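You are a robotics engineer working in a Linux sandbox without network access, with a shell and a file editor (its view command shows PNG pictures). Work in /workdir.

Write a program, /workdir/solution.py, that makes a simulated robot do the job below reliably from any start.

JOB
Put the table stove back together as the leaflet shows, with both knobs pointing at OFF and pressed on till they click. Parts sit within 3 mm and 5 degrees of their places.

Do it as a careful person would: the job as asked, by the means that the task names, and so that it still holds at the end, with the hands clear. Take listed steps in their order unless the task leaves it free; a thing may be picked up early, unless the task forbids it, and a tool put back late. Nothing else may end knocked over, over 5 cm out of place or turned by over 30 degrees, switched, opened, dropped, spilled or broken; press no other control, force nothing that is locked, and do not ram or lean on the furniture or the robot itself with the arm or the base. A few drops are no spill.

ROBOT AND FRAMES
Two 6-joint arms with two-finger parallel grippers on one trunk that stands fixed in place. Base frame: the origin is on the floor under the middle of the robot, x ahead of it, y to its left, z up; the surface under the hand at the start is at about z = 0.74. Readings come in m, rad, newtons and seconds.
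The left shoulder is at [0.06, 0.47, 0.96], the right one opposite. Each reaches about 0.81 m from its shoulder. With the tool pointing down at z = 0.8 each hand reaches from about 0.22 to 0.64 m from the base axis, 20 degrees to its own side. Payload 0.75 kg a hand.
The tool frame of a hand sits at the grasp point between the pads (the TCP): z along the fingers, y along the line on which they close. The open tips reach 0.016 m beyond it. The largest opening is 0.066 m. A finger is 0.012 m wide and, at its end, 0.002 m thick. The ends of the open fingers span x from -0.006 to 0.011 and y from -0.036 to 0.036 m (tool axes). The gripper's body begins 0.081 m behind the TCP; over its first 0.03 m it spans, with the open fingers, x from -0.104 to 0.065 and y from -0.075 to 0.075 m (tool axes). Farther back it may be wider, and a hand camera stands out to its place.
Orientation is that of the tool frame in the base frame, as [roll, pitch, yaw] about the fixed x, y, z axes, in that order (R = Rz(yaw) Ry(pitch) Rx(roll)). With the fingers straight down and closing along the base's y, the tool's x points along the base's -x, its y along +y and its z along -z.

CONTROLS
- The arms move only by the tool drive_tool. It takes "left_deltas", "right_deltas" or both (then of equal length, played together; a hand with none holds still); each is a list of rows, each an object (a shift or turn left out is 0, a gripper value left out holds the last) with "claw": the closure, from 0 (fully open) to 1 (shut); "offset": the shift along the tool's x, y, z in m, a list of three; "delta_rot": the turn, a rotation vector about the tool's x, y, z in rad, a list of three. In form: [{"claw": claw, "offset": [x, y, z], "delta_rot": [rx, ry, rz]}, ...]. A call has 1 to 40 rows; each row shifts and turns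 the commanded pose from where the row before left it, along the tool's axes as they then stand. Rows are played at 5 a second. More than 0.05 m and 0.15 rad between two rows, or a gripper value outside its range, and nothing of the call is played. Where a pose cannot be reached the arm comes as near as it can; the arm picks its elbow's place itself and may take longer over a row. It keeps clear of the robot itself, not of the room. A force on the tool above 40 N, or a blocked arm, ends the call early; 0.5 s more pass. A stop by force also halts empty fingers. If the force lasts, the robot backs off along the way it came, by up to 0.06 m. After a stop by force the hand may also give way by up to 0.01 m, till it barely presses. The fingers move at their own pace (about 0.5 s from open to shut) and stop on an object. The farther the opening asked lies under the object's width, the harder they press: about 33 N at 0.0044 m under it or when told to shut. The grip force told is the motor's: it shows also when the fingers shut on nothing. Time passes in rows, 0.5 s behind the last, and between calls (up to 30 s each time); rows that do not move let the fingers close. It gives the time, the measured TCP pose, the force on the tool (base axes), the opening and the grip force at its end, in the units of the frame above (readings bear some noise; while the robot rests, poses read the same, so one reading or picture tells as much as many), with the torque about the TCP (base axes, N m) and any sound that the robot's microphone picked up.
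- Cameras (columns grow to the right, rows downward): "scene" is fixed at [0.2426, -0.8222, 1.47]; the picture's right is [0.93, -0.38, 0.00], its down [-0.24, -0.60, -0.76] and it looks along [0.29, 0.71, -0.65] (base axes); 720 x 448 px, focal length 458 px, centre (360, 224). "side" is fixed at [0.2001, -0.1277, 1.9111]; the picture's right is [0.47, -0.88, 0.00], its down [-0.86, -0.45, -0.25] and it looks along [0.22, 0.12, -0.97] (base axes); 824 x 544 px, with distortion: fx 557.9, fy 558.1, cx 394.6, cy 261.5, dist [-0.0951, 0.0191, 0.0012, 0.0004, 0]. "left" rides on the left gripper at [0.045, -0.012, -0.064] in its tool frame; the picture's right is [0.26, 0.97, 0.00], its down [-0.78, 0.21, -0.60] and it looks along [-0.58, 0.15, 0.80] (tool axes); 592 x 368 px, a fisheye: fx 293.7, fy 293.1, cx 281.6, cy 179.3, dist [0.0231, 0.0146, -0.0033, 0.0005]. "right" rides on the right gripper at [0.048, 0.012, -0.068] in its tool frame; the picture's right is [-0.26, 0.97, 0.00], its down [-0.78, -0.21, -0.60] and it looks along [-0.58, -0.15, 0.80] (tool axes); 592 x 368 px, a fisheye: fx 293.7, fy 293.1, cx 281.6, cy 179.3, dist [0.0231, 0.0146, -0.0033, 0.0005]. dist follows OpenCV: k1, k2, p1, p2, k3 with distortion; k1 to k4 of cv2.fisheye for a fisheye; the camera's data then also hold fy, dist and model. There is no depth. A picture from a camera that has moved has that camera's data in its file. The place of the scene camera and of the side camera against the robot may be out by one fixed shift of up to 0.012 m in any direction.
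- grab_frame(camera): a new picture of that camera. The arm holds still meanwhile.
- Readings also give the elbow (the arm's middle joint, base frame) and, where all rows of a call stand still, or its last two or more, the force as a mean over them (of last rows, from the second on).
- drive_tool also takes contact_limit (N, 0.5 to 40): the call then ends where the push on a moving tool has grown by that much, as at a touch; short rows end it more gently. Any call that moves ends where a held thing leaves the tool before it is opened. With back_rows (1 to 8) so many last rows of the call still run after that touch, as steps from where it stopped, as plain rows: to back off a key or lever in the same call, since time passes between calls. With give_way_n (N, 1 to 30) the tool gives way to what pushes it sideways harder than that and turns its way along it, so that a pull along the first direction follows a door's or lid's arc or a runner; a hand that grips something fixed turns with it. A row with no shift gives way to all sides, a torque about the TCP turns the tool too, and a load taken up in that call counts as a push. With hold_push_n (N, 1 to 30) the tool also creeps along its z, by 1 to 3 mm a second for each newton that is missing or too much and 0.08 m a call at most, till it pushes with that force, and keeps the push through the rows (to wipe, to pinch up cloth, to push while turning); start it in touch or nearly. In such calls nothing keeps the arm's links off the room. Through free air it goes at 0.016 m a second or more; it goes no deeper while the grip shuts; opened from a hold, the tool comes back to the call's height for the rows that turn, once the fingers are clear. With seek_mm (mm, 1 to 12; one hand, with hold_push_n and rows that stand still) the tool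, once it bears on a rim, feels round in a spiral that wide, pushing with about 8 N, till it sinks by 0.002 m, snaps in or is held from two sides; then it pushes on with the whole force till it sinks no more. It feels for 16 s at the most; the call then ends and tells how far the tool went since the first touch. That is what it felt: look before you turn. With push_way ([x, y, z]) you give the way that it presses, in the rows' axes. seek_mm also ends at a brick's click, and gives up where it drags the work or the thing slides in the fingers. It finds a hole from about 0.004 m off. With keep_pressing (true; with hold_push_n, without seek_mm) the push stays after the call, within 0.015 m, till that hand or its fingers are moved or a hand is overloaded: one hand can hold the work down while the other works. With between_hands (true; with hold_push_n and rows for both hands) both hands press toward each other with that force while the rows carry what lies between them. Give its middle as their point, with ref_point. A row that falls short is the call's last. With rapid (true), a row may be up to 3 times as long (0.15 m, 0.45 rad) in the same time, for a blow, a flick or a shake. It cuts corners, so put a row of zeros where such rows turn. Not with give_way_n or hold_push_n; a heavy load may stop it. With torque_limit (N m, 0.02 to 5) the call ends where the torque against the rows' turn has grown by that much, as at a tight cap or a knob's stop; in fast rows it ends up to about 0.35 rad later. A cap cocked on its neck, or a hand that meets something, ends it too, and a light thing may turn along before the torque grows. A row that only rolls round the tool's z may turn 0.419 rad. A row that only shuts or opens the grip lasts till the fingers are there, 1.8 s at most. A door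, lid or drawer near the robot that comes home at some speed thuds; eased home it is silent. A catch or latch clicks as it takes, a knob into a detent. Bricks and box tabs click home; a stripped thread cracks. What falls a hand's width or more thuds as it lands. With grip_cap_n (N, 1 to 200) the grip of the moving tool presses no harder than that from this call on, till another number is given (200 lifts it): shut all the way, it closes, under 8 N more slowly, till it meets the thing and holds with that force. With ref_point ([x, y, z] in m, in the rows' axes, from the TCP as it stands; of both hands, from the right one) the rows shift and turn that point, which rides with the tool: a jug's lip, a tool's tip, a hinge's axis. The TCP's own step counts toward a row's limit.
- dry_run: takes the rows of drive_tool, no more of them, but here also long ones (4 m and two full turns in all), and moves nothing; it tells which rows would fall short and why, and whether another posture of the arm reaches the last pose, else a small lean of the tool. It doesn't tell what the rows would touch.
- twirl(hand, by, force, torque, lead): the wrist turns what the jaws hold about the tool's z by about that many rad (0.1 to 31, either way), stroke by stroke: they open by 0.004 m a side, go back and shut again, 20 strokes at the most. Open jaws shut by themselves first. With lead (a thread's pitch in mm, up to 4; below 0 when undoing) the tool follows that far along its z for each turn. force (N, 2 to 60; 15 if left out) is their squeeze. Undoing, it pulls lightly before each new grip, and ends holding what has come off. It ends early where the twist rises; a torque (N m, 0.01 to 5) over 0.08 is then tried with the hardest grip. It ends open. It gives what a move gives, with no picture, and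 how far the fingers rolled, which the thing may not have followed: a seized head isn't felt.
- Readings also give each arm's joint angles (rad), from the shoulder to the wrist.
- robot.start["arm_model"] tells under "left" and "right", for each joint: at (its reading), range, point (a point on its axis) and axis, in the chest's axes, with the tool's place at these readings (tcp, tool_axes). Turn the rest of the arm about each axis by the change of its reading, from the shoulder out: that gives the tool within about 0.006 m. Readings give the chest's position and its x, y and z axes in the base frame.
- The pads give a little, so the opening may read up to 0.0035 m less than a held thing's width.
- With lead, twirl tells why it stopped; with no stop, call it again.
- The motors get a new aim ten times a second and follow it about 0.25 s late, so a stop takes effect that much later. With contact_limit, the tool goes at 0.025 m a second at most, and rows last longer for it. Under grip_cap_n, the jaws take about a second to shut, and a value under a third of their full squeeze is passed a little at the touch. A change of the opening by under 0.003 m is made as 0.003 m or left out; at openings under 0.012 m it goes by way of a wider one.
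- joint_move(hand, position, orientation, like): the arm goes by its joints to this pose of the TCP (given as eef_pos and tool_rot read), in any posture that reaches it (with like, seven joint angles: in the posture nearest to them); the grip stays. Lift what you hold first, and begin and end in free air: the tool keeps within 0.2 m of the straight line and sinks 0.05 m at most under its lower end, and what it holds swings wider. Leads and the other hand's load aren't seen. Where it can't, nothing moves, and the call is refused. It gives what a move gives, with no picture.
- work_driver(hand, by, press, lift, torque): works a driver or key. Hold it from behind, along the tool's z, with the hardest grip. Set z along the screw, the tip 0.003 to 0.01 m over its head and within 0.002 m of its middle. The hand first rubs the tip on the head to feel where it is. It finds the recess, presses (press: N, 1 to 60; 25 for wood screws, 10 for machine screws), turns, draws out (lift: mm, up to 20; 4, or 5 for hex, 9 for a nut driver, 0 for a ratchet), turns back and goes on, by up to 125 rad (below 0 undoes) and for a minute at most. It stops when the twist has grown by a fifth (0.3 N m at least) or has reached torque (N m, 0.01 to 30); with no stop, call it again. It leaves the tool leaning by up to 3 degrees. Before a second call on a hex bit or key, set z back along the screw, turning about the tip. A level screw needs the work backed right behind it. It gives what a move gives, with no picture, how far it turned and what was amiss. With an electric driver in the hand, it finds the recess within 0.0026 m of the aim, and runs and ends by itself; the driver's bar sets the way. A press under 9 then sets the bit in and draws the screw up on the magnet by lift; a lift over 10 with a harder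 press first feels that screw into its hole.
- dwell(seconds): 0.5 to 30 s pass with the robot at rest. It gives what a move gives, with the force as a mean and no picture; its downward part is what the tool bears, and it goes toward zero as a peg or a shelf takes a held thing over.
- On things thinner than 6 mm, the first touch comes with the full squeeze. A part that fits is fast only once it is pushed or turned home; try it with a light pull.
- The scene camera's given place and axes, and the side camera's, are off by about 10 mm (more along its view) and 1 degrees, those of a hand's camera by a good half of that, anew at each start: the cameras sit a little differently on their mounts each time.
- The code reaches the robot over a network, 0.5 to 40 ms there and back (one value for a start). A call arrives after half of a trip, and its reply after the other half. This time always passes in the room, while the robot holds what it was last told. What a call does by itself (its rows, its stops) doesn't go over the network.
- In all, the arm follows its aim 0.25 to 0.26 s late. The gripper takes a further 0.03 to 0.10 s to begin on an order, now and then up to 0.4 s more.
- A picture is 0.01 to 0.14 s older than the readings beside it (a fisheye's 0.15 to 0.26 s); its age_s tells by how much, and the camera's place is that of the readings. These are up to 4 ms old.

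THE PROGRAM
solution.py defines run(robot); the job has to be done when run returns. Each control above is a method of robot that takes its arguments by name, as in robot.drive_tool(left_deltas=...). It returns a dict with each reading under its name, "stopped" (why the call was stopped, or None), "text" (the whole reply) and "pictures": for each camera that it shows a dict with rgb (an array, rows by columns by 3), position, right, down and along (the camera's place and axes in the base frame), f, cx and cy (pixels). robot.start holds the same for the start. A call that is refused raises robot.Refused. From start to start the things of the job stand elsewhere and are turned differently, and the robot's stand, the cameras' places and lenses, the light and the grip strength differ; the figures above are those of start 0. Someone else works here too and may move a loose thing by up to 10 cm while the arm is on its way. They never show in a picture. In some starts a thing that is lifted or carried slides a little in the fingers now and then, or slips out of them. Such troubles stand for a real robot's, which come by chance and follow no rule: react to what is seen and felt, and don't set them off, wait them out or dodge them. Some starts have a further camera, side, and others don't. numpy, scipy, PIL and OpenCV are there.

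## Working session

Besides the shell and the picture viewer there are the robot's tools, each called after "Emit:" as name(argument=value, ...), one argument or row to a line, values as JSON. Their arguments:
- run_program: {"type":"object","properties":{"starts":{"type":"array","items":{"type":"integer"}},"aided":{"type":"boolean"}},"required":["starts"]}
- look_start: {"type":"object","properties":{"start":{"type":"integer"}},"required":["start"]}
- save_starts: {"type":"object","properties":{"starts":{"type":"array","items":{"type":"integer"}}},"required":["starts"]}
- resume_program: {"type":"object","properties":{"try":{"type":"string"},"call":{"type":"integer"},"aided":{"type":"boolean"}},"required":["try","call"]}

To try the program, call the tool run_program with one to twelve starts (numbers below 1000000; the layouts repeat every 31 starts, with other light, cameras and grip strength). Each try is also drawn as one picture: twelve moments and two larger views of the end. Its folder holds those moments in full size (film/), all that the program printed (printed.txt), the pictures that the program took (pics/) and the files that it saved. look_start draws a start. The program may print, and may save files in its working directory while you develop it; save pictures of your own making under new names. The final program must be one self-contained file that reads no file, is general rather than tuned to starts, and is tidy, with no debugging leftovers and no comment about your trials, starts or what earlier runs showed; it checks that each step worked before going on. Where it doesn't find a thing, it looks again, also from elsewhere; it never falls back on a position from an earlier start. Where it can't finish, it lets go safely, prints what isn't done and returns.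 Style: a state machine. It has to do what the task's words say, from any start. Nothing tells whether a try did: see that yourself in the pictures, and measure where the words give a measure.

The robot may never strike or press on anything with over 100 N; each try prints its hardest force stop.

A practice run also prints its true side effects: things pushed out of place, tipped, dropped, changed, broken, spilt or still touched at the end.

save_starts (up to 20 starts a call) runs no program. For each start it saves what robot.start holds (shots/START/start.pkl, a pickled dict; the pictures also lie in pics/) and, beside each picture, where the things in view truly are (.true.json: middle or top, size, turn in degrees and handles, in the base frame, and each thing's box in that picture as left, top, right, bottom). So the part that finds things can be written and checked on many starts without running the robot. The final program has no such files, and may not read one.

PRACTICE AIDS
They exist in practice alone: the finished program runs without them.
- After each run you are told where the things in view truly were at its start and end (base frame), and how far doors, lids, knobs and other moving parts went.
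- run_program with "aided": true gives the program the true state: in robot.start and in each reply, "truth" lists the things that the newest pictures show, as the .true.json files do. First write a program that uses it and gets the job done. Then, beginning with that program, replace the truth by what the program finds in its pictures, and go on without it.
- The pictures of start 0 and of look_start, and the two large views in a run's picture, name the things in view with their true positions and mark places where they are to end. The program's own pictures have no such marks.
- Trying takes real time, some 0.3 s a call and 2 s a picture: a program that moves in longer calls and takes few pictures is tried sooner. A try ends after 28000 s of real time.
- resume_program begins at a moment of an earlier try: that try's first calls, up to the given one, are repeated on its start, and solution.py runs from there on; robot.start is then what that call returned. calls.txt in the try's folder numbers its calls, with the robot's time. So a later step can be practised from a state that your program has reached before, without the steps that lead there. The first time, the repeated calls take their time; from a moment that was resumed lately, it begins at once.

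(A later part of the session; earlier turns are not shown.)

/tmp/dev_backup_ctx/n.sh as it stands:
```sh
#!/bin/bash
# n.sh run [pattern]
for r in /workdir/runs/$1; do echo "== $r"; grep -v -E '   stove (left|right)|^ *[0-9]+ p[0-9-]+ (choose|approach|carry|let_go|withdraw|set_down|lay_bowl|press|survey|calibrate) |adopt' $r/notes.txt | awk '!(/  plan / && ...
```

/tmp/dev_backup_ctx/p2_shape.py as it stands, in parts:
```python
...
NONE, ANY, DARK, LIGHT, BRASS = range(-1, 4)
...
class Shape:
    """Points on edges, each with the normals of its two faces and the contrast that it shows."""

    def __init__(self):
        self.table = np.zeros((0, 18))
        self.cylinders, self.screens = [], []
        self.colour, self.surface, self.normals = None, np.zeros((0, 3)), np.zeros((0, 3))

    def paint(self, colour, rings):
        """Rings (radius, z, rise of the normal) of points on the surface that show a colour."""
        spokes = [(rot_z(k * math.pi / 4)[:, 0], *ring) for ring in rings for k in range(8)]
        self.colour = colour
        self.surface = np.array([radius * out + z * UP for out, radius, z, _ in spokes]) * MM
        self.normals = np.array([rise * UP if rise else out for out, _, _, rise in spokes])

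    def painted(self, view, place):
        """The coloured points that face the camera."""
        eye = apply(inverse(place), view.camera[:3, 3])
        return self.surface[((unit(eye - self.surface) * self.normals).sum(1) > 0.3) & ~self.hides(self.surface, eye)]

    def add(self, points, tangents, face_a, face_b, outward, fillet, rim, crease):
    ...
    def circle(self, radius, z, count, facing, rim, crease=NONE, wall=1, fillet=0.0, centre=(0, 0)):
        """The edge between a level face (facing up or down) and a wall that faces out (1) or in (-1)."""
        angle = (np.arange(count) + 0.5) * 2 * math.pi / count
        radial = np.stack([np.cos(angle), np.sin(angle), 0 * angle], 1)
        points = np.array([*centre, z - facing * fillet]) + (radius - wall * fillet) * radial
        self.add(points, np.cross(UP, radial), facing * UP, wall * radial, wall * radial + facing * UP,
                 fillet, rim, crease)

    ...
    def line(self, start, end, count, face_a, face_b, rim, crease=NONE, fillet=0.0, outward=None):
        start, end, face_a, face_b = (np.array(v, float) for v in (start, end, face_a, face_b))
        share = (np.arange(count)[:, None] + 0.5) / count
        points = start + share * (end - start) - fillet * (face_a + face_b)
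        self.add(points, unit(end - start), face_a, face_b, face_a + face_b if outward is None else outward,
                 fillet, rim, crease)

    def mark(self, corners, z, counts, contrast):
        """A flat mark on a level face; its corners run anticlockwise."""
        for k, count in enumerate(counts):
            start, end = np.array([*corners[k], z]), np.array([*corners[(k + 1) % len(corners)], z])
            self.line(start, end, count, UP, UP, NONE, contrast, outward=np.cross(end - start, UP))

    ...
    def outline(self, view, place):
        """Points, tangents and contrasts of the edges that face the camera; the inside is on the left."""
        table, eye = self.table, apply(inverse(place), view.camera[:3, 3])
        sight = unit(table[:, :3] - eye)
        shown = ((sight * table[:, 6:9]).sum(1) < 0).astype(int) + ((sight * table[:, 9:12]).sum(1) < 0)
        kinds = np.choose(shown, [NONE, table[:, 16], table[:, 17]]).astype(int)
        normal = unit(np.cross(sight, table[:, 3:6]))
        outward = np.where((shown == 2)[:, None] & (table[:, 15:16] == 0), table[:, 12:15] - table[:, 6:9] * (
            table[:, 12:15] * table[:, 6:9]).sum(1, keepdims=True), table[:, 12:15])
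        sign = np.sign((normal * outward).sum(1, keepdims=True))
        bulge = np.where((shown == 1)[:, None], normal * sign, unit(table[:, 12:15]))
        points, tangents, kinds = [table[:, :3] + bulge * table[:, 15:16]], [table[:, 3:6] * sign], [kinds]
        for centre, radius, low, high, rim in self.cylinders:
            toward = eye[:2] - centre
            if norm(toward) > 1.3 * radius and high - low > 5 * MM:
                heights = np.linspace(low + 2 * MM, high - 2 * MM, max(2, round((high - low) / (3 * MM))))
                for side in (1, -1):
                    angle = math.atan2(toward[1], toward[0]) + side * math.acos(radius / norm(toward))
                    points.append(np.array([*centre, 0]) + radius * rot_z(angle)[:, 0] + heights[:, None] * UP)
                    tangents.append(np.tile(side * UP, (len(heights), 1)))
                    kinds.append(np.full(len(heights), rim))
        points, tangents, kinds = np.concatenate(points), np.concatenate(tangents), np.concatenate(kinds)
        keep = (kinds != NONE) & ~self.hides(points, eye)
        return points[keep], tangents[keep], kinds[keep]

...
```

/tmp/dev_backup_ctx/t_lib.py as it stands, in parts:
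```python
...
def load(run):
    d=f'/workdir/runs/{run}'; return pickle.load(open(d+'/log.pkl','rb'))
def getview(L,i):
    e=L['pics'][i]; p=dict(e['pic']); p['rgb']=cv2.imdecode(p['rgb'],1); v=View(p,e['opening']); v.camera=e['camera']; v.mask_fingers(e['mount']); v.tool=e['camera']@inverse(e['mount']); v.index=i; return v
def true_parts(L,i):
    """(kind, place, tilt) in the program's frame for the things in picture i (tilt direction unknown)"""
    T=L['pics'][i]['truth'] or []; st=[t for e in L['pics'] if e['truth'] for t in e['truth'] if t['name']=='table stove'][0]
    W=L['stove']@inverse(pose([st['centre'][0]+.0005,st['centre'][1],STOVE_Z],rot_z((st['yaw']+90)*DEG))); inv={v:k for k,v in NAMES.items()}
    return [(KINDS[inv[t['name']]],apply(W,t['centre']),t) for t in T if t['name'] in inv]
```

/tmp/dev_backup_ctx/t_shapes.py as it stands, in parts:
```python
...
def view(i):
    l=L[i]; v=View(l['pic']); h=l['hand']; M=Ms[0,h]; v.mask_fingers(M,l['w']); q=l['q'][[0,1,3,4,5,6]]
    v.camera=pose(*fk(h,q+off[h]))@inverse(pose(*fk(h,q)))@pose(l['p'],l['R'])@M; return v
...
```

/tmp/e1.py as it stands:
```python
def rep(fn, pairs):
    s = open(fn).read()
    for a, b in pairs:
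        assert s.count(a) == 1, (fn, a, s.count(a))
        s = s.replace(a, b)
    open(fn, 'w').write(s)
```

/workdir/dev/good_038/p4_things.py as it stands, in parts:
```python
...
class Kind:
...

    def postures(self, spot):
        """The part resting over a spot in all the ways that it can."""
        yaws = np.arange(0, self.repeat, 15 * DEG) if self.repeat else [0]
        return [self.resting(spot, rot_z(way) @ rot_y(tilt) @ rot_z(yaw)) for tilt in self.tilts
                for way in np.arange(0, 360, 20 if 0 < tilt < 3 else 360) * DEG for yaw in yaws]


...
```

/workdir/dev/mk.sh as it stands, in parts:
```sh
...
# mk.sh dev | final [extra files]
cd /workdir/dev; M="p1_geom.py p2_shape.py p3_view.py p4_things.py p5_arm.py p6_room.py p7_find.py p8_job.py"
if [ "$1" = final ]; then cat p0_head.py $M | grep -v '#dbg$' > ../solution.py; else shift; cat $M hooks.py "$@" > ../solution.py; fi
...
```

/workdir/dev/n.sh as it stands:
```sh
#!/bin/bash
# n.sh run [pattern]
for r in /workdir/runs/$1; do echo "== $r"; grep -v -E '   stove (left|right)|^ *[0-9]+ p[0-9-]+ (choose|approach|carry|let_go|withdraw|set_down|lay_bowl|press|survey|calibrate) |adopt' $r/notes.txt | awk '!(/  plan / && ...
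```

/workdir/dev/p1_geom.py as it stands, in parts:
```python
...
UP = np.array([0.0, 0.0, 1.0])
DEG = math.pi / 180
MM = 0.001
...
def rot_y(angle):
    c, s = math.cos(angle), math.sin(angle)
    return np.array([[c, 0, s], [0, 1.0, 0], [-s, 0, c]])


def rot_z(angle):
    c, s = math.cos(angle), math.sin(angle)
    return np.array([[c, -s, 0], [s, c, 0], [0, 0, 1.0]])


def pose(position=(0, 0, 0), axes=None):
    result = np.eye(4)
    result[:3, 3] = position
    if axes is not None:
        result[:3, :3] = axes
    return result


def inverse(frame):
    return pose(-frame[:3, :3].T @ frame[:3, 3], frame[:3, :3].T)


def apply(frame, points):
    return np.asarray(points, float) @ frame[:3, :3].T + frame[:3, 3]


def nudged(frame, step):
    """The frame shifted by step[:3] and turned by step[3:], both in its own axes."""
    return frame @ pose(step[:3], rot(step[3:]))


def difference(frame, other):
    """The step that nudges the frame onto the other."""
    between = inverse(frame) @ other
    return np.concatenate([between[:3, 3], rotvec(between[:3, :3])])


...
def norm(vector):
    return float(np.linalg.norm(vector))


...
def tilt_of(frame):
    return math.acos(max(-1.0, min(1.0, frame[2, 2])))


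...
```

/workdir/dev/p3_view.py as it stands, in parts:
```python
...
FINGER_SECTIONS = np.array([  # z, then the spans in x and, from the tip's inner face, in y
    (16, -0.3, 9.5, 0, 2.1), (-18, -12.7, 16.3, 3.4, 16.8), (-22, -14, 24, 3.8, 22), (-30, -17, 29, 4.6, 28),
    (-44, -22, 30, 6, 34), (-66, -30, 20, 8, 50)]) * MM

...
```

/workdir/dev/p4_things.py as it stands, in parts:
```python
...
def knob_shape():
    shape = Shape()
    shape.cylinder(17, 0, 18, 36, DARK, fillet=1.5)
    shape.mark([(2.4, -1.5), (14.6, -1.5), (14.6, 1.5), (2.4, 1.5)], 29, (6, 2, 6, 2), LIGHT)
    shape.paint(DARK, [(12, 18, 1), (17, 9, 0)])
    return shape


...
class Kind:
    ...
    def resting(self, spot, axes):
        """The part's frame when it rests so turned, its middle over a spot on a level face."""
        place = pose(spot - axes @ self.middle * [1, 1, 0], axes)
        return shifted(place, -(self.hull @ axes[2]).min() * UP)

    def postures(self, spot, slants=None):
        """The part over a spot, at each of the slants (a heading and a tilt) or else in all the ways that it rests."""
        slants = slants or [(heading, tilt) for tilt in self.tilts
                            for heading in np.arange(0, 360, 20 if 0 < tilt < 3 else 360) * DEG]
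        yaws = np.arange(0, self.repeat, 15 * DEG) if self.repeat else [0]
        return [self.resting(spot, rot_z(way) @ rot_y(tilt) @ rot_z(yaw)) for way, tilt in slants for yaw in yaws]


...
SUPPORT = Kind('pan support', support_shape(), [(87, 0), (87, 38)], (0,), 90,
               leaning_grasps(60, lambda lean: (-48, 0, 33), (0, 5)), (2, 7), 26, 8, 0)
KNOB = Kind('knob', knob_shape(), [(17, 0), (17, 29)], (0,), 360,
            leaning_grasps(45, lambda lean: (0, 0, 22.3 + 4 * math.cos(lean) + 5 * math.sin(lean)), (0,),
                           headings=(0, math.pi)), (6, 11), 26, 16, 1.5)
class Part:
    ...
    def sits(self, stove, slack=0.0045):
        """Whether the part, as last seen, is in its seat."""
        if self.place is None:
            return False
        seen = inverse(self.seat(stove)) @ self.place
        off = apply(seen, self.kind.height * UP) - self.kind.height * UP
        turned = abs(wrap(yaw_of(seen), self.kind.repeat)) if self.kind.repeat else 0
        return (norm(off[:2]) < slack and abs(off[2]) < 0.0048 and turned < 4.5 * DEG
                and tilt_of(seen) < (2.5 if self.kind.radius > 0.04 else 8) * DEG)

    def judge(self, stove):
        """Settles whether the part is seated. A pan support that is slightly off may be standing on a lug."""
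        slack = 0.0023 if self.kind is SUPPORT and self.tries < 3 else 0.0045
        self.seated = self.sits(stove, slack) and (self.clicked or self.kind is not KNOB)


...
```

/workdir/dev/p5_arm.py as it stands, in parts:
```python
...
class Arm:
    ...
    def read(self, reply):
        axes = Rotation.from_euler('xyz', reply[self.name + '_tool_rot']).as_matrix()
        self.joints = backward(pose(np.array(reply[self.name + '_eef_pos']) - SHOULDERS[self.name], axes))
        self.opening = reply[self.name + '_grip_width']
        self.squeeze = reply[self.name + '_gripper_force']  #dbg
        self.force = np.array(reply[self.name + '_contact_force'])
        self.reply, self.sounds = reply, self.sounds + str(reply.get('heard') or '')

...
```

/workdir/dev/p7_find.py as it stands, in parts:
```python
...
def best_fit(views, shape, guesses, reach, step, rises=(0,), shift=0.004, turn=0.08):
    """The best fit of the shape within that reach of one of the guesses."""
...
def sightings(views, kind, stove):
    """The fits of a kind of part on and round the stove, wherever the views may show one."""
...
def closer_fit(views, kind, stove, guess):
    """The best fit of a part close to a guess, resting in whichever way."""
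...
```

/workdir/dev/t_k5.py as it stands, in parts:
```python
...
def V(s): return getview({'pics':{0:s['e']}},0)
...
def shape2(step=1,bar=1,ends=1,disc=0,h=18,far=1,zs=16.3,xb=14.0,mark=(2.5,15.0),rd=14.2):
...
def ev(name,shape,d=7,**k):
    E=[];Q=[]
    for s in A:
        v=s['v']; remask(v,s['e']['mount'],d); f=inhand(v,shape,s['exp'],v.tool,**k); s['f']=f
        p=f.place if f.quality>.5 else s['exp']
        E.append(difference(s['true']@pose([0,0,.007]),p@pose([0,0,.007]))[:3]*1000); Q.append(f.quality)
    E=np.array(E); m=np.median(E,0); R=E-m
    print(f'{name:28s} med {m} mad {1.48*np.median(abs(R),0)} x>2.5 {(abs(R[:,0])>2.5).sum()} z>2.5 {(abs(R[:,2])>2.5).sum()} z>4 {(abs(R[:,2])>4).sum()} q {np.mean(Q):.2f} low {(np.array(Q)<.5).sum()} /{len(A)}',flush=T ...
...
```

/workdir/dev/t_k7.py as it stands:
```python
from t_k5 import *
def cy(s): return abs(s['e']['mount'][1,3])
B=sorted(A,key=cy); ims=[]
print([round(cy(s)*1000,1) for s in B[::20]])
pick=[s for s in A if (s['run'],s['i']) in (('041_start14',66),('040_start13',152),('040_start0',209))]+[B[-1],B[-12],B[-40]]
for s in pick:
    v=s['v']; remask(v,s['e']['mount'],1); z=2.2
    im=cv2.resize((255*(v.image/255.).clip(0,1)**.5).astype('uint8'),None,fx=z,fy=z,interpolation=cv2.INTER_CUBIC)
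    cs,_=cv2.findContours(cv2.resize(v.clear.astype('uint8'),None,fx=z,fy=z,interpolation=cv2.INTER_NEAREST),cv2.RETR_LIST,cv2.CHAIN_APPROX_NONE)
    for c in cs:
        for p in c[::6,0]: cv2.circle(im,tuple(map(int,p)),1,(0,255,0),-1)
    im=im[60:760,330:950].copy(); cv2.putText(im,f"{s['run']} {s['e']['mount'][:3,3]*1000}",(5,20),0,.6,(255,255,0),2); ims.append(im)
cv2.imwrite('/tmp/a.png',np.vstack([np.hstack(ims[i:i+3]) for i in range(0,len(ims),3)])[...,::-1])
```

View /tmp/a.png

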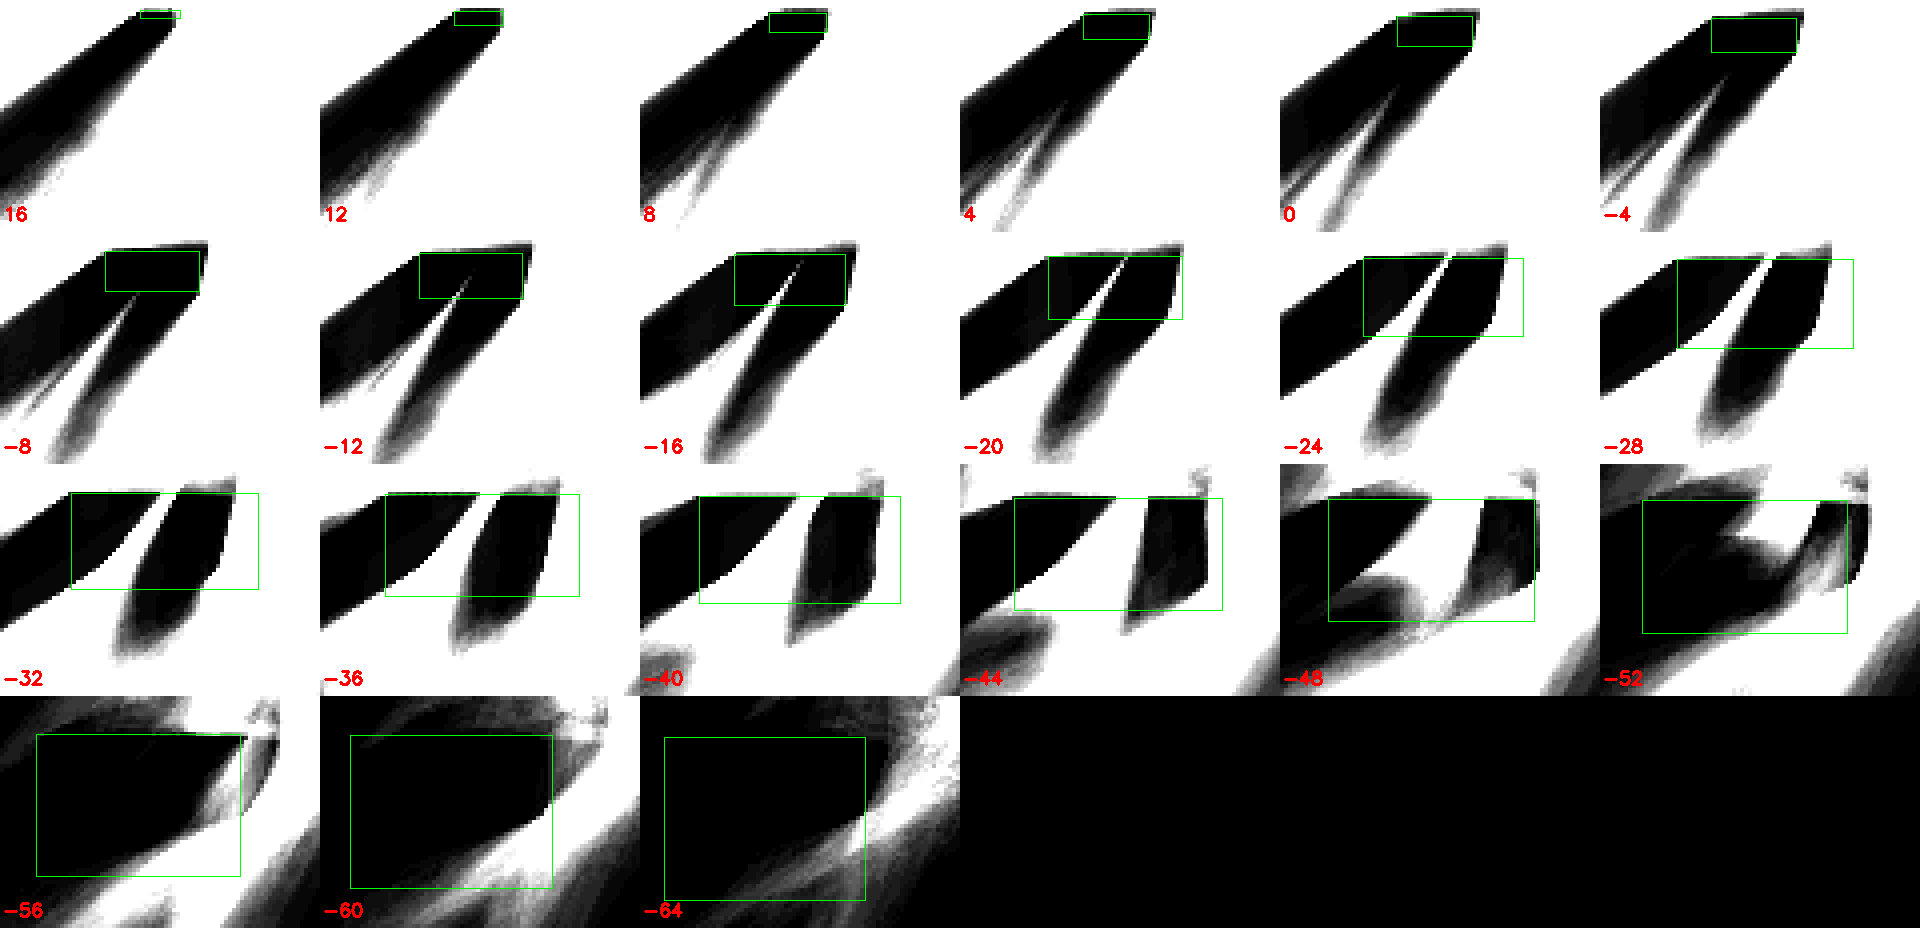

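```bash
cd /workdir/dev; export OMP_NUM_THREADS=1; python - <<'EOF'
exec(open('/tmp/e1.py').read())
rep('p3_view.py', [("""(-22, -14, 24, 3.8, 22), (-30, -17, 29, 4.6, 28),
    (-44, -22, 30, 6, 34), (-66, -30, 20, 8, 50)]) * MM""", """(-34, -18.5, 20, 5, 28), (-46, -23, 27, 6.2, 33),
    (-52, -25, 27, 6.8, 36), (-66, -30, 20, 8, 50)]) * MM""")])
EOF
python t_k7.py; cat > t_k6.py <<'EOF'
from t_k5 import *
k=dict(asides=(0,-4,4))
ev('old',KNOB.shape,**k)
ev('all',shape2(),**k)
ev('noends',shape2(ends=0),**k)
ev('noends d5',shape2(ends=0),5,**k)
ev('noends nofar',shape2(ends=0,far=0),**k)
ev('noends h17',shape2(ends=0,h=17),**k)
ev('noends nobar',shape2(ends=0,bar=0),**k)
ev('noends pen20',shape2(ends=0),pen=20,**k)
EOF
python t_k6.py
```

```text
[np.float64(4.2), np.float64(7.9), np.float64(9.7), np.float64(10.9), np.float64(11.7), np.float64(12.4), np.float64(12.7), np.float64(13.9), np.float64(14.3), np.float64(14.6), np.float64(17.3), np.float64(20.7)]
old                          med [-0.5 -0.2 -0.4] mad [0.6 0.5 0.9] x>2.5 1 z>2.5 7 z>4 3 q 0.86 low 0 /228
all                          med [-0.6 -0.2 -0.2] mad [0.6 0.5 0.7] x>2.5 1 z>2.5 0 z>4 0 q 0.80 low 0 /228
noends                       med [-0.6 -0.2 -0.3] mad [0.5 0.5 0.6] x>2.5 2 z>2.5 1 z>4 0 q 0.84 low 0 /228
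noends d5                    med [-0.6 -0.1 -0.3] mad [0.5 0.5 0.6] x>2.5 2 z>2.5 1 z>4 0 q 0.83 low 0 /228
noends nofar                 med [-0.6 -0.2 -0.3] mad [0.6 0.5 0.7] x>2.5 2 z>2.5 3 z>4 0 q 0.85 low 0 /228
noends h17                   med [-0.6 -0.2 -0.1] mad [0.5 0.5 0.7] x>2.5 0 z>2.5 1 z>4 0 q 0.83 low 0 /228
noends nobar                 med [-0.5 -0.1 -0.3] mad [0.6 0.5 0.6] x>2.5 1 z>2.5 3 z>4 0 q 0.84 low 0 /228
noends pen20                 med [-0.6 -0.2 -0.2] mad [0.5 0.5 0.6] x>2.5 1 z>2.5 0 z>4 0 q 0.84 low 0 /228
```

View /tmp/a.png

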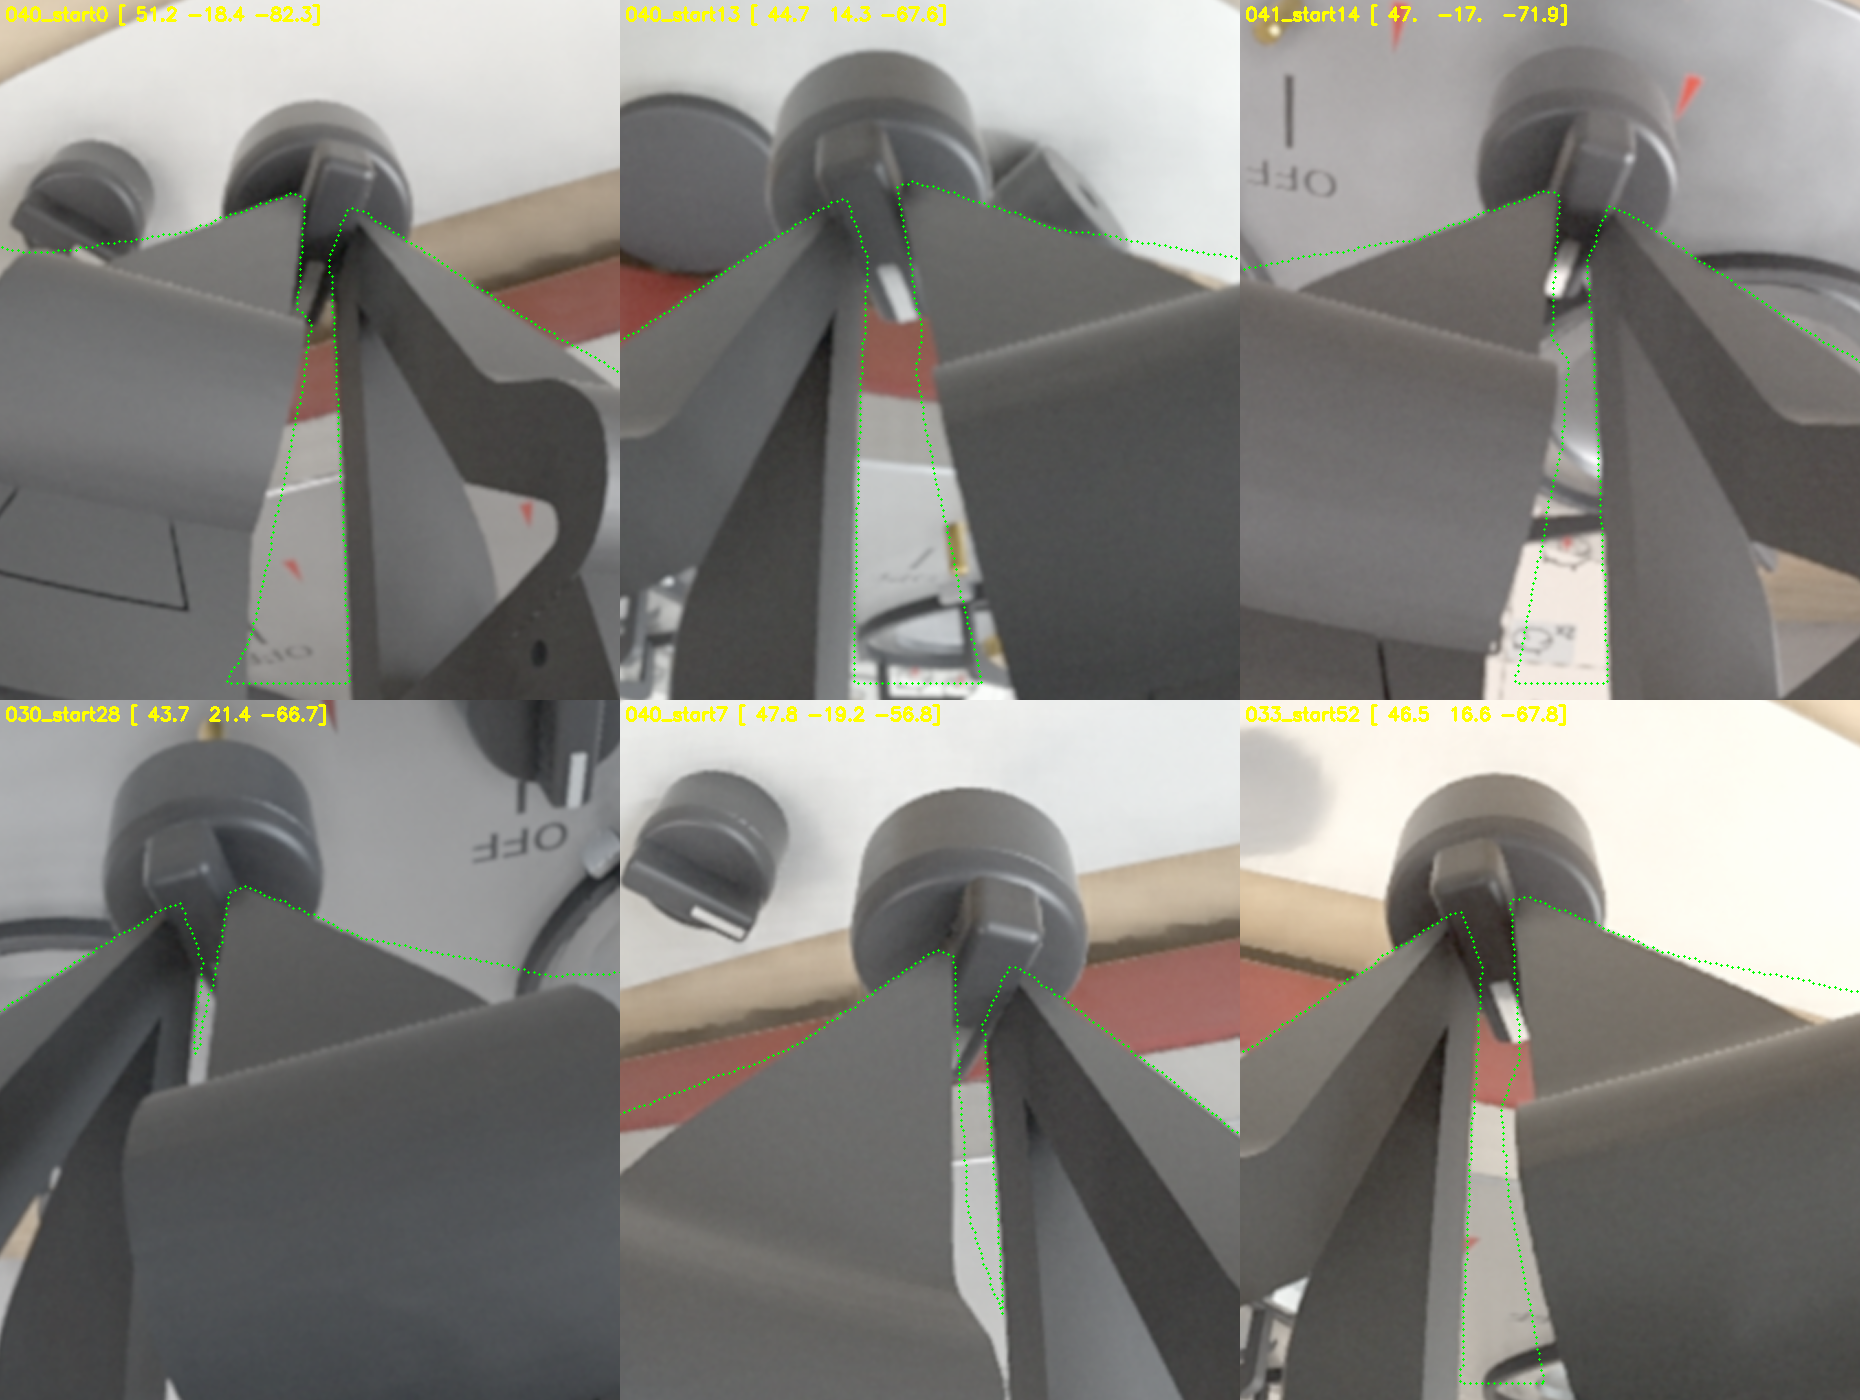

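```bash
cd /workdir/dev; export OMP_NUM_THREADS=1; cat > t_k8.py <<'EOF'
from t_k5 import *
shapes={'old':KNOB.shape,'new':shape2(ends=0),'h17':shape2(ends=0,h=17),'all':shape2()}
rng=np.random.default_rng(1)
for tag in ('pre','after'):
    B=[s for s in S if s['tag']==tag and s['tilt']<2]
    for s in B: s['v']=V(s); s['g']=nudged(s['true'],np.r_[rng.normal(0,1,3)*MM,0,0,rng.normal(0,.03)])
    for n,sh in shapes.items():
        KNOB.shape=sh; E=[];Q=[]
        for s in B:
            f=closer_fit([s['v']],KNOB,s['e']['stove'],s['g']) if tag=='pre' else best_fit([s['v']],sh,[s['g']],0.006,0.0015,(-0.002,0.002),0.003,0.05)
            d=difference(s['true']@pose([0,0,.025]),f.place@pose([0,0,.025])); E.append(np.r_[d[:3]*1000,norm(d[3:5])/DEG,d[5]/DEG]); Q.append(f.score)
        E=np.array(E); m=np.median(E,0); R=E-m
        print(f'{tag} {n:5s} med {m} mad {1.48*np.median(abs(R),0)} max {abs(R).max(0)} z>2 {(abs(R[:,2])>2).sum()} score {np.percentile(Q,[0,5,50])*100} /{len(B)}',flush=True)
EOF
time python t_k8.py
```

```text
pre old   med [-0.6 -0.   0.1  1.2 -0.2] mad [0.7 0.5 1.2 0.5 0.9] max [  3.2   1.9   3.2   2.7 170.1] z>2 6 score [57.  58.7 64.8] /138
pre new   med [-0.5 -0.  -0.3  0.6 -0.7] mad [0.5 0.5 0.6 0.4 0.8] max [ 3.1  1.7  2.3  6.9 86.2] z>2 1 score [57.  59.4 66. ] /138
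pre h17   med [-0.7 -0.1 -0.   0.8 -0.6] mad [0.6 0.5 0.8 0.5 0.8] max [ 2.9  1.6  3.3  7.4 86.1] z>2 1 score [53.3 55.6 62.8] /138
pre all   med [-0.5 -0.1 -0.2  0.9  0.1] mad [0.5 0.5 0.8 0.5 1.3] max [ 3.1  1.9  2.4  6.4 85.4] z>2 2 score [57.5 59.2 64.9] /138
after old   med [-0.7 -0.1  0.1  1.1 -0.2] mad [0.7 0.3 0.8 0.5 1. ] max [3.2 1.6 5.2 2.  3.6] z>2 5 score [53.8 55.  64.6] /107bash: 11605 Killed                     python t_k8.py

real	3m20.293s
user	1m13.333s
sys	0m44.809s
```

```bash
cd /workdir/dev; export OMP_NUM_THREADS=1; cat > t_k9.py <<'EOF'
from t_k5 import *
shapes={'old':KNOB.shape,'new':shape2(ends=0)}
R={n:[] for n in shapes}
for d in sorted(glob.glob('/workdir/runs/03[12]_*')+glob.glob('/workdir/runs/041_*')):
    L=load(d.split('/')[-1]); n0=[int(l.split()[1][1:]) for l in L['lines'] if ' survey ' in l][0]; n1=[int(l.split()[1][1:]) for l in L['lines'] if ' choose ' in l][0]
    views=[getview(L,i) for i in range(n0+1,n1+1)]; stove=L['pics'][n1]['stove']
    T=[c for i in range(n0+1,n1+1) for k,c,t in true_parts(L,i) if k is KNOB]
    o=d[-12:]
    for n,sh in shapes.items():
        KNOB.shape=sh; F=sightings(views,KNOB,stove); ok={}; bad=[0]
        for f in F:
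            c=apply(f.place,KNOB.middle)
            if min(norm(c-t) for t in T)<.008: k=round(c[1]/.03); ok[apply(inverse(stove),c)[1]>np.mean([apply(inverse(stove),t)[1] for t in T])]=f.score
            else: bad.append(f.score)
        R[n].append((min(ok.values()) if len(ok)==2 else 0,max(bad))); o+=f' {n} {R[n][-1][0]:.2f} false {R[n][-1][1]:.2f}'
    print(o,flush=True)
for n in R: print(n,np.percentile(np.array(R[n])*100,[0,10,50,90,100],axis=0).T)
EOF
time python t_k9.py
```

```text
/031_start10 old 0.77 false 0.28 new 0.72 false 0.24
/031_start15 old 0.68 false 0.35 new 0.64 false 0.27
/031_start18 old 0.74 false 0.41 new 0.72 false 0.31
s/031_start2 old 0.74 false 0.36 new 0.68 false 0.35
/031_start20 old 0.75 false 0.44 new 0.72 false 0.43
/031_start23 old 0.76 false 0.43 new 0.67 false 0.49
/031_start25 old 0.69 false 0.24 new 0.65 false 0.23
/031_start26 old 0.75 false 0.36 new 0.71 false 0.27
/031_start28 old 0.76 false 0.51 new 0.69 false 0.00
/032_start31 old 0.77 false 0.28 new 0.70 false 0.00
/032_start32 old 0.72 false 0.33 new 0.64 false 0.31
/032_start34 old 0.66 false 0.42 new 0.61 false 0.20
/032_start35 old 0.67 false 0.00 new 0.63 false 0.43
/032_start36 old 0.74 false 0.35 new 0.70 false 0.31
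/032_start37 old 0.65 false 0.48 new 0.65 false 0.46
/032_start38 old 0.78 false 0.38 new 0.68 false 0.35
/032_start39 old 0.72 false 0.37 new 0.69 false 0.31
/032_start40 old 0.61 false 0.48 new 0.57 false 0.23
/032_start42 old 0.81 false 0.42 new 0.70 false 0.31
/032_start43 old 0.78 false 0.40 new 0.70 false 0.30
/032_start44 old 0.68 false 0.33 new 0.62 false 0.26
/041_start10 old 0.76 false 0.39 new 0.72 false 0.24
/041_start12 old 0.78 false 0.40 new 0.72 false 0.36
/041_start13 old 0.76 false 0.36 new 0.70 false 0.31
/041_start14 old 0.72 false 0.47 new 0.68 false 0.29
/041_start15 old 0.73 false 0.36 new 0.68 false 0.29
/041_start16 old 0.73 false 0.42 new 0.67 false 0.28
/041_start17 old 0.66 false 0.36 new 0.61 false 0.33
/041_start18 old 0.75 false 0.40 new 0.71 false 0.27
old [[60.7 66.3 74.1 77.5 80.6]
 [ 0.  28.1 37.9 47.4 50.6]]
new [[56.9 62.  68.2 71.8 72.4]
 [ 0.  22.2 29.7 42.6 48.6]]
real	4m45.929s
user	4m43.949s
sys	0m0.938s
```

```bash
cd /workdir/dev; for s in 10 13 14; do echo == $s; grep -B7 -A7 "left the tool" ../runs/041_start$s/notes.txt | grep -v -E "stove|choose|approach|recover|TROUBLE" | sed -E 's/ +/ /g; s/\[ /[/g; s/ \]/]/g' | cut -c1-150; done; ./n.sh '041_*' 'take|closed' | paste - - | grep -E "burner|cap|supp" | awk '{print $3,$4,$5,$8}' | sort | awk '{k=$2" "$3; a[k]=a[k]" "$NF} END{for(k in a) print k, a[k]}'
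```

```text
== 10
 425 p38 plan right cost 0.67 lean 35>35 final True
 442 p39 pre right large burner s0.60 q0.72/53 at [-207.3 -200.7 -40.7] tilt 1 moved [1.1 0.3 -1.9]
 442 p39 plan right cost 0.67 lean 35>35 final True
 442 p39 take right large burner
 448 p39 closed 56.8 28 [0.3 -0.1 -0.1]
 452 p40 load w 56.8 q0.62/39 [0.7 0.8 0.2 10.9 14.7] TRUE [0.6 -0.8 1.3] tilt 0 yaw 45 z -16
 452 p40 carry right large burner
 455 p40 !! right stopped in row 6 (right hand): the held thing left the tool; the commanded pose is now the measured one thud
 455 p40 find right large burner
 469 p42 adopt right large burner s0.78 q0.86/119 at [-186.8 -182.8 -38.] tilt 69
 469 p42 plan right cost 1.42 lean 19>65 final False
 480 p43 pre right large burner s0.48 q0.78/67 at [-187.4 -183.7 -37.5] tilt 70 moved [-0.6 -0.8 0.4]
--
 636 p55 pre left small cap s0.69 q0.84/61 at [-229.7 120.7 -54.3] tilt 1 moved [1.8 0.5 -2.1]
 636 p55 spigot 0.04
 636 p55 plan left cost 5.76 lean 55>60 final True
 636 p55 take left small cap
 648 p55 closed 44.5 28 [-0.4 0.1 -0.1]
 652 p56 load w 44.5 q0.59/30 [-0.1 1.3 0.8 -1.5 -12.4] TRUE [-0.1 -1.5 0.8] tilt 0 yaw -154 z -16
 652 p56 carry left small cap
 658 p56 !! left stopped in row 14 (left hand): the held thing left the tool; the commanded pose is now the measured one None
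 659 p56 find left small cap
 672 p58 adopt left small cap s0.84 q0.93/137 at [-89. 149.6 5.4] tilt 2
 672 p58 plan left cost 5.34 lean 55>60 final True
 682 p59 pre left small cap s0.59 q0.71/52 at [-89.9 150. 6.] tilt 1 moved [-0.9 0.3 0.6]
== 13
 396 p38 plan right cost 0.39 lean 20>20 final True
 412 p39 pre right large burner s0.68 q0.84/53 at [-223. -185.9 -40.9] tilt 1 moved [-0.7 0.9 -0.2]
 412 p39 plan right cost 0.39 lean 20>20 final True
 412 p39 take right large burner
 422 p39 closed 56.1 33 [-0. -0.7 -0.9]
 426 p40 load w 56.1 q0.71/37 [-0.4 -0.1 1.2 -2.6 0.1] TRUE [0.8 0.2 0.9] tilt 1 yaw -101 z -16
 426 p40 carry right large burner
 428 p40 !! right stopped in row 5 (right hand): the held thing left the tool; the commanded pose is now the measured one None
 430 p40 find right large burner
 446 p42 adopt right large burner s0.76 q0.84/122 at [-210.6 -181.8 -39.9] tilt 1
 446 p42 plan right cost 0.39 lean 20>20 final True
 455 p43 pre right large burner s0.73 q0.90/56 at [-210. -181.3 -41.] tilt 1 moved [0.6 0.5 -1.1]
--
 665 p58 plan right cost 0.13 lean 10>10 final True
 677 p59 pre right pan support s0.72 q0.84/76 at [36.4 -365.4 -40.3] tilt 0 moved [0.3 -0.2 0.9]
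 677 p59 plan right cost 0.13 lean 10>10 final True
 677 p59 take right pan support
 687 p59 closed 4.4 33 [1. 0.1 -0.3]
 691 p60 load w 4.4 q0.95/40 [-2.4 0.1 -7. 0.3 141.3] TRUE [2.1 0. -2.4] tilt 10 yaw 45 z -44
 691 p60 carry right pan support
 693 p60 !! right stopped in row 5 (right hand): the held thing left the tool; the commanded pose is now the measured one None
 693 p60 find right pan support
 707 p62 adopt right pan support s0.78 q0.82/258 at [23.7 -380.3 -41.2] tilt 0
 707 p62 plan right cost 0.13 lean 10>10 final True
 720 p63 pre right pan support s0.71 q0.83/72 at [23.9 -380.5 -40.1] tilt 0 moved [0.2 -0.2 1.1]
== 14
 521 p48 plan right cost 0.34 lean 20>20 final True
 537 p49 pre right large cap s0.54 q0.66/47 at [-195.5 -90.5 -53.5] tilt 1 moved [-0.1 -0.2 0.6]
 537 p49 spigot 0.59
 537 p49 plan right cost 0.33 lean 20>20 final True
 537 p49 take right large cap
 547 p49 closed 57.0 32 [0.3 0.7 -1.]
 551 p49 !! right stopped in row 6 (right hand): the held thing left the tool; the commanded pose is now the measured one None
 553 p49 find right large cap
 566 p51 adopt right large cap s0.58 q0.79/93 at [-247.5 -68. -62.2] tilt 3
 566 p51 plan right cost 0.33 lean 20>20 final True
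 574 p52 pre right large cap s0.40 q0.65/46 at [-247.6 -68.5 -61.3] tilt 3 moved [-0.1 -0.5 0.9]
28 [0.  p54
28 [-0.7  p63
33 [1.  p63
33 [-0.1  p55
28 [-0.8  p55
33 [0.3  p39
large cap  56.5 56.7 56.7 57.0 57.0
small burner  44.0 44.8 44.9 45.0
28 [0.3  p42 p67 p43
33 [0.4  p66 p47
28 [0.4  p38
33 [0.5  p36
28 [0.5  p50
33 [-0.5  p59 p44 p48
33 [-0.6  p51
27 [0.4  p34
small cap  44.5 44.5 44.8 45.0
28 [0.7  p46
33 [-0.7  p62
28 [-0.1  p58 p51
28 [-0.2  p71
28 [0.9  p39
33 [-0.  p43
28 [-0.4  p59
34 [-0.8  p35
33 [-1.  p58
large burner  55.5 56.5 56.6 56.7
pan support  4.4 4.5 4.5 4.7 4.4 4.5 4.5 4.7
33 [0.  p40
```

```bash
cd /workdir/runs; for r in 028 029 030 031 032 033 041; do n=$(ls -d ${r}_* | wc -l); echo "run $r starts $n: $(grep -c -E 'left the tool|TROUBLE it slipped' ${r}_*/notes.txt | grep -v ':0' | sed 's/\/notes.txt//' | tr '\n' ' ')"; done; for r in 034 037 038 039; do echo "run $r: $(grep -E 'left the tool|slipped' ${r}_*/printed.txt | cut -c1-60 | tr '\n' ' ')"; done; python - <<'EOF'
import glob,re,numpy as np
for run in ('030','031','032','041'):
    for d in sorted(glob.glob(f'/workdir/runs/{run}_*/notes.txt')):
        part=None;o=[]
        for l in open(d):
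            m=re.search(r' take (.*)',l)
            if m: part=m[1]
            m=re.search(r'load w ([\d.]+) q([\d.]+)/\d+ \[(.*?)\]',l)
            if m and 'bowl' not in part:
                v=np.array(m[3].split(),float)
                if v[2]<-3: o.append(f'{part}:{v[2]:.0f}')
            if 'TROUBLE' in l and ('left the tool' in l or 'slipped' in l): o.append(f'{part}:OUT')
        if o: print(d.split('/')[-2],o)
EOF
```

```text
run 028 starts 6: 028_start13:2 
run 029 starts 4: 
run 030 starts 10: 030_start20:3 030_start25:4 030_start29:2 
run 031 starts 9: 031_start2:2 
run 032 starts 12: 032_start32:2 032_start34:2 032_start38:2 032_start44:2 
run 033 starts 5: 033_start45:2 033_start48:4 
run 041 starts 8: 041_start10:4 041_start13:4 041_start14:2 
run 034: 034_start102/printed.txt:right large burner: stopped in row  034_start105/printed.txt:left small cap: stopped in row 5 (l 034_start108/printed.txt:right large cap: stopped in row 5 ( 
run 037: 
run 038: 038_start115/printed.txt:left small cap: stopped in row 11 ( 
run 039: 039_start128/printed.txt:left small cap: stopped in row 6 (l 
030_start20 ['right large cap:OUT']
030_start25 ['left small burner:OUT', 'left pan support:-5', 'right pan support:OUT', 'right knob:-4']
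030_start27 ['left pan support:-4']
030_start29 ['left small burner:OUT', 'left pan support:-8']
031_start10 ['left knob:-3']
031_start15 ['left small burner:-4']
031_start2 ['left small burner:OUT']
031_start25 ['left pan support:-6']
031_start28 ['left knob:-5']
032_start32 ['left pan support:OUT']
032_start34 ['left small burner:OUT', 'left small cap:-7', 'left pan support:-3', 'right pan support:-4']
032_start35 ['left small burner:-7']
032_start36 ['right large burner:-5']
032_start38 ['right large cap:OUT', 'left knob:-4']
032_start44 ['right large cap:OUT', 'left pan support:-4', 'left knob:-5']
041_start10 ['right large burner:OUT', 'left small cap:OUT']
041_start12 ['right large cap:-4', 'right pan support:-7']
041_start13 ['right large burner:OUT', 'right large burner:-3', 'left pan support:-6', 'right pan support:-7', 'right pan support:OUT', 'right pan support:-6']
041_start14 ['right large cap:OUT', 'left knob:-9']
041_start15 ['left small cap:-4', 'left pan support:-10', 'left pan support:-5', 'right pan support:-7']
041_start16 ['left pan support:-12', 'left pan support:-8', 'right pan support:-10', 'right pan support:-4']
041_start17 ['right knob:-6']
041_start18 ['right pan support:-7']
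```

```bash
cd /workdir/dev; export OMP_NUM_THREADS=1; cp p4_things.py /tmp/p4_deep.py; cp good_038/p4_things.py p4_things.py; python - <<'EOF'
exec(open('/tmp/e1.py').read())
rep('p4_things.py', [
('''    def postures(self, spot):
        """The part resting over a spot in all the ways that it can."""
''', '''    def postures(self, spot, slants=None):
        """The part over a spot, at each of the slants (a heading and a tilt) or else in all the ways that it rests."""
        slants = slants or [(heading, tilt) for tilt in self.tilts
                            for heading in np.arange(0, 360, 20 if 0 < tilt < 3 else 360) * DEG]
'''),
('''        return [self.resting(spot, rot_z(way) @ rot_y(tilt) @ rot_z(yaw)) for tilt in self.tilts
                for way in np.arange(0, 360, 20 if 0 < tilt < 3 else 360) * DEG for yaw in yaws]
''', '''        return [self.resting(spot, rot_z(way) @ rot_y(tilt) @ rot_z(yaw)) for way, tilt in slants for yaw in yaws]
'''),
("""                and tilt_of(seen) < (2.5 if self.kind.radius > 0.04 else 8) * DEG)
""", """                and tilt_of(seen) < (2.5 if self.kind.radius > 0.04 else 8) * DEG)

    def judge(self, stove):
        \"\"\"Settles whether the part is seated. A pan support that is slightly off may be standing on a lug.\"\"\"
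        slack = 0.0023 if self.kind is SUPPORT and self.tries < 3 else 0.0045
        self.seated = self.sits(stove, slack) and (self.clicked or self.kind is not KNOB)
"""),
("""    shape.mark([(2.4, -1.5), (14.6, -1.5), (14.6, 1.5), (2.4, 1.5)], 29, (6, 2, 6, 2), LIGHT)
""", """    shape.mark([(2.5, -1.5), (15, -1.5), (15, 1.5), (2.5, 1.5)], 29, (6, 3, 6, 3), LIGHT)
    shape.coarse = len(shape.table)
    shape.circle(17, 16.3, 36, 1, NONE, DARK)
    for end in (1, -1):
        shape.line((14 * end, -3, 29), (14 * end, 3, 29), 5, UP, (end, 0, 0), NONE, DARK)
        shape.line((15.3 * end, -3.5, 29), (15.3 * end, 3.5, 29), 4, UP, (end, 0, 0), DARK, fillet=1)
"""),
])
rep('p2_shape.py', [
('''    """Points on edges, each with the normals of its two faces and the contrast that it shows."""

    def __init__(self):
        self.table = np.zeros((0, 18))
''', '''    """Points on edges, each with the normals of its two faces and the contrast that it shows.

    Where coarse is set, only so many of them show from afar."""

    def __init__(self):
        self.table, self.coarse = np.zeros((0, 18)), None
'''),
("""        table, eye = self.table, apply(inverse(place), view.camera[:3, 3])
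""", """        eye = apply(inverse(place), view.camera[:3, 3])
        table = self.table if norm(eye) < 0.19 else self.table[:self.coarse]
"""),
])
EOF
grep -n "def fit_in_hand" -A16 p7_find.py; python - <<'EOF'
import pickle,numpy as np
exec(open('/workdir/dev/t_lib.py').read())
S=pickle.load(open('/tmp/knobs.pkl','rb'))
for tag in ('pre','load','after'): print(tag,np.percentile([norm(s['e']['camera'][:3,3]-s['place'][:3,3])*1000 for s in S if s['tag']==tag],[0,50,100]))
EOF
```

```text
159:def fit_in_hand(view, kind, tool, held):
160-    """The best fit of a held part, which may have slid down or swung since it was last seen."""
161-    expected, best, most = tool @ inverse(held), None, -math.inf
162-    loose, shift = (((0, -5, 5), (0, -5, 5, -10, 10)), 0.002) if kind is BOWL else (((0,), (0,)), 0.0013)
163-    swings, turn = ((0,), 0.015) if kind.family in ('cap', 'knob') else ((0, -8, 8, -18, 18), 0.035)
164-    for slide, swung, droop, aside in itertools.product((0, 3, 6, 10), swings, *loose):
165-        slip = pose(PAD + [aside * MM, 0, 0], rot_x(droop * DEG) @ rot_y(swung * DEG)) @ pose(-PAD)
166-        start = shifted(tool @ slip @ inverse(held), -slide * MM * UP)
167-        found = fit([view], kind.shape, start, shift, turn, (7, 5, 3, 2))
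168-        step = difference(expected @ pose(kind.middle), found.place @ pose(kind.middle))
169-        worth = found.score - (5 if kind is BOWL else 10) * norm(step[:3]) - 0.25 * norm(step[3:5])
170-        if worth > most:
171-            best, most = found, worth
172-    return best
173-
174-
175-def bowl_offset(view, part, stove):
pre [136.6 157.4 176.7]
load [ 93.1 112.8 133. ]
after [138.6 162.5 181.7]
```

```bash
cd /workdir/runs; python - <<'EOF'
import glob,re,numpy as np,collections
np.set_printoptions(suppress=True,precision=1)
E=collections.defaultdict(list)
for run in ('031','032','033','040','041'):
    for d in sorted(glob.glob(f'/workdir/runs/{run}_*/notes.txt')):
        part=None
        for l in open(d):
            m=re.search(r' take \w+ (.*)',l)
            if m: part=m[1]
            m=re.search(r'(p\d+) +load w ([\d.]+) q([\d.]+)/(\d+) \[(.*?)\] TRUE \[(.*?)\] tilt (\d+)',l)
            if m:
                t=np.array(m[6].split(),float)-[.6,.1,.3]; E[part].append(t)
                lim=4.5 if 'bowl' in part else 2.6
                if (abs(t).max()>lim or float(m[3])<.5) and 'knob' not in part: print(d.split('/')[-2],m[1],part,'q',m[3],m[4],np.array(m[5].split(),float),'err',t,'tilt',m[7])
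for k,v in E.items(): print(k,len(v),np.mean(v,0),np.std(v,0))
EOF
```

```text
(no output)
```

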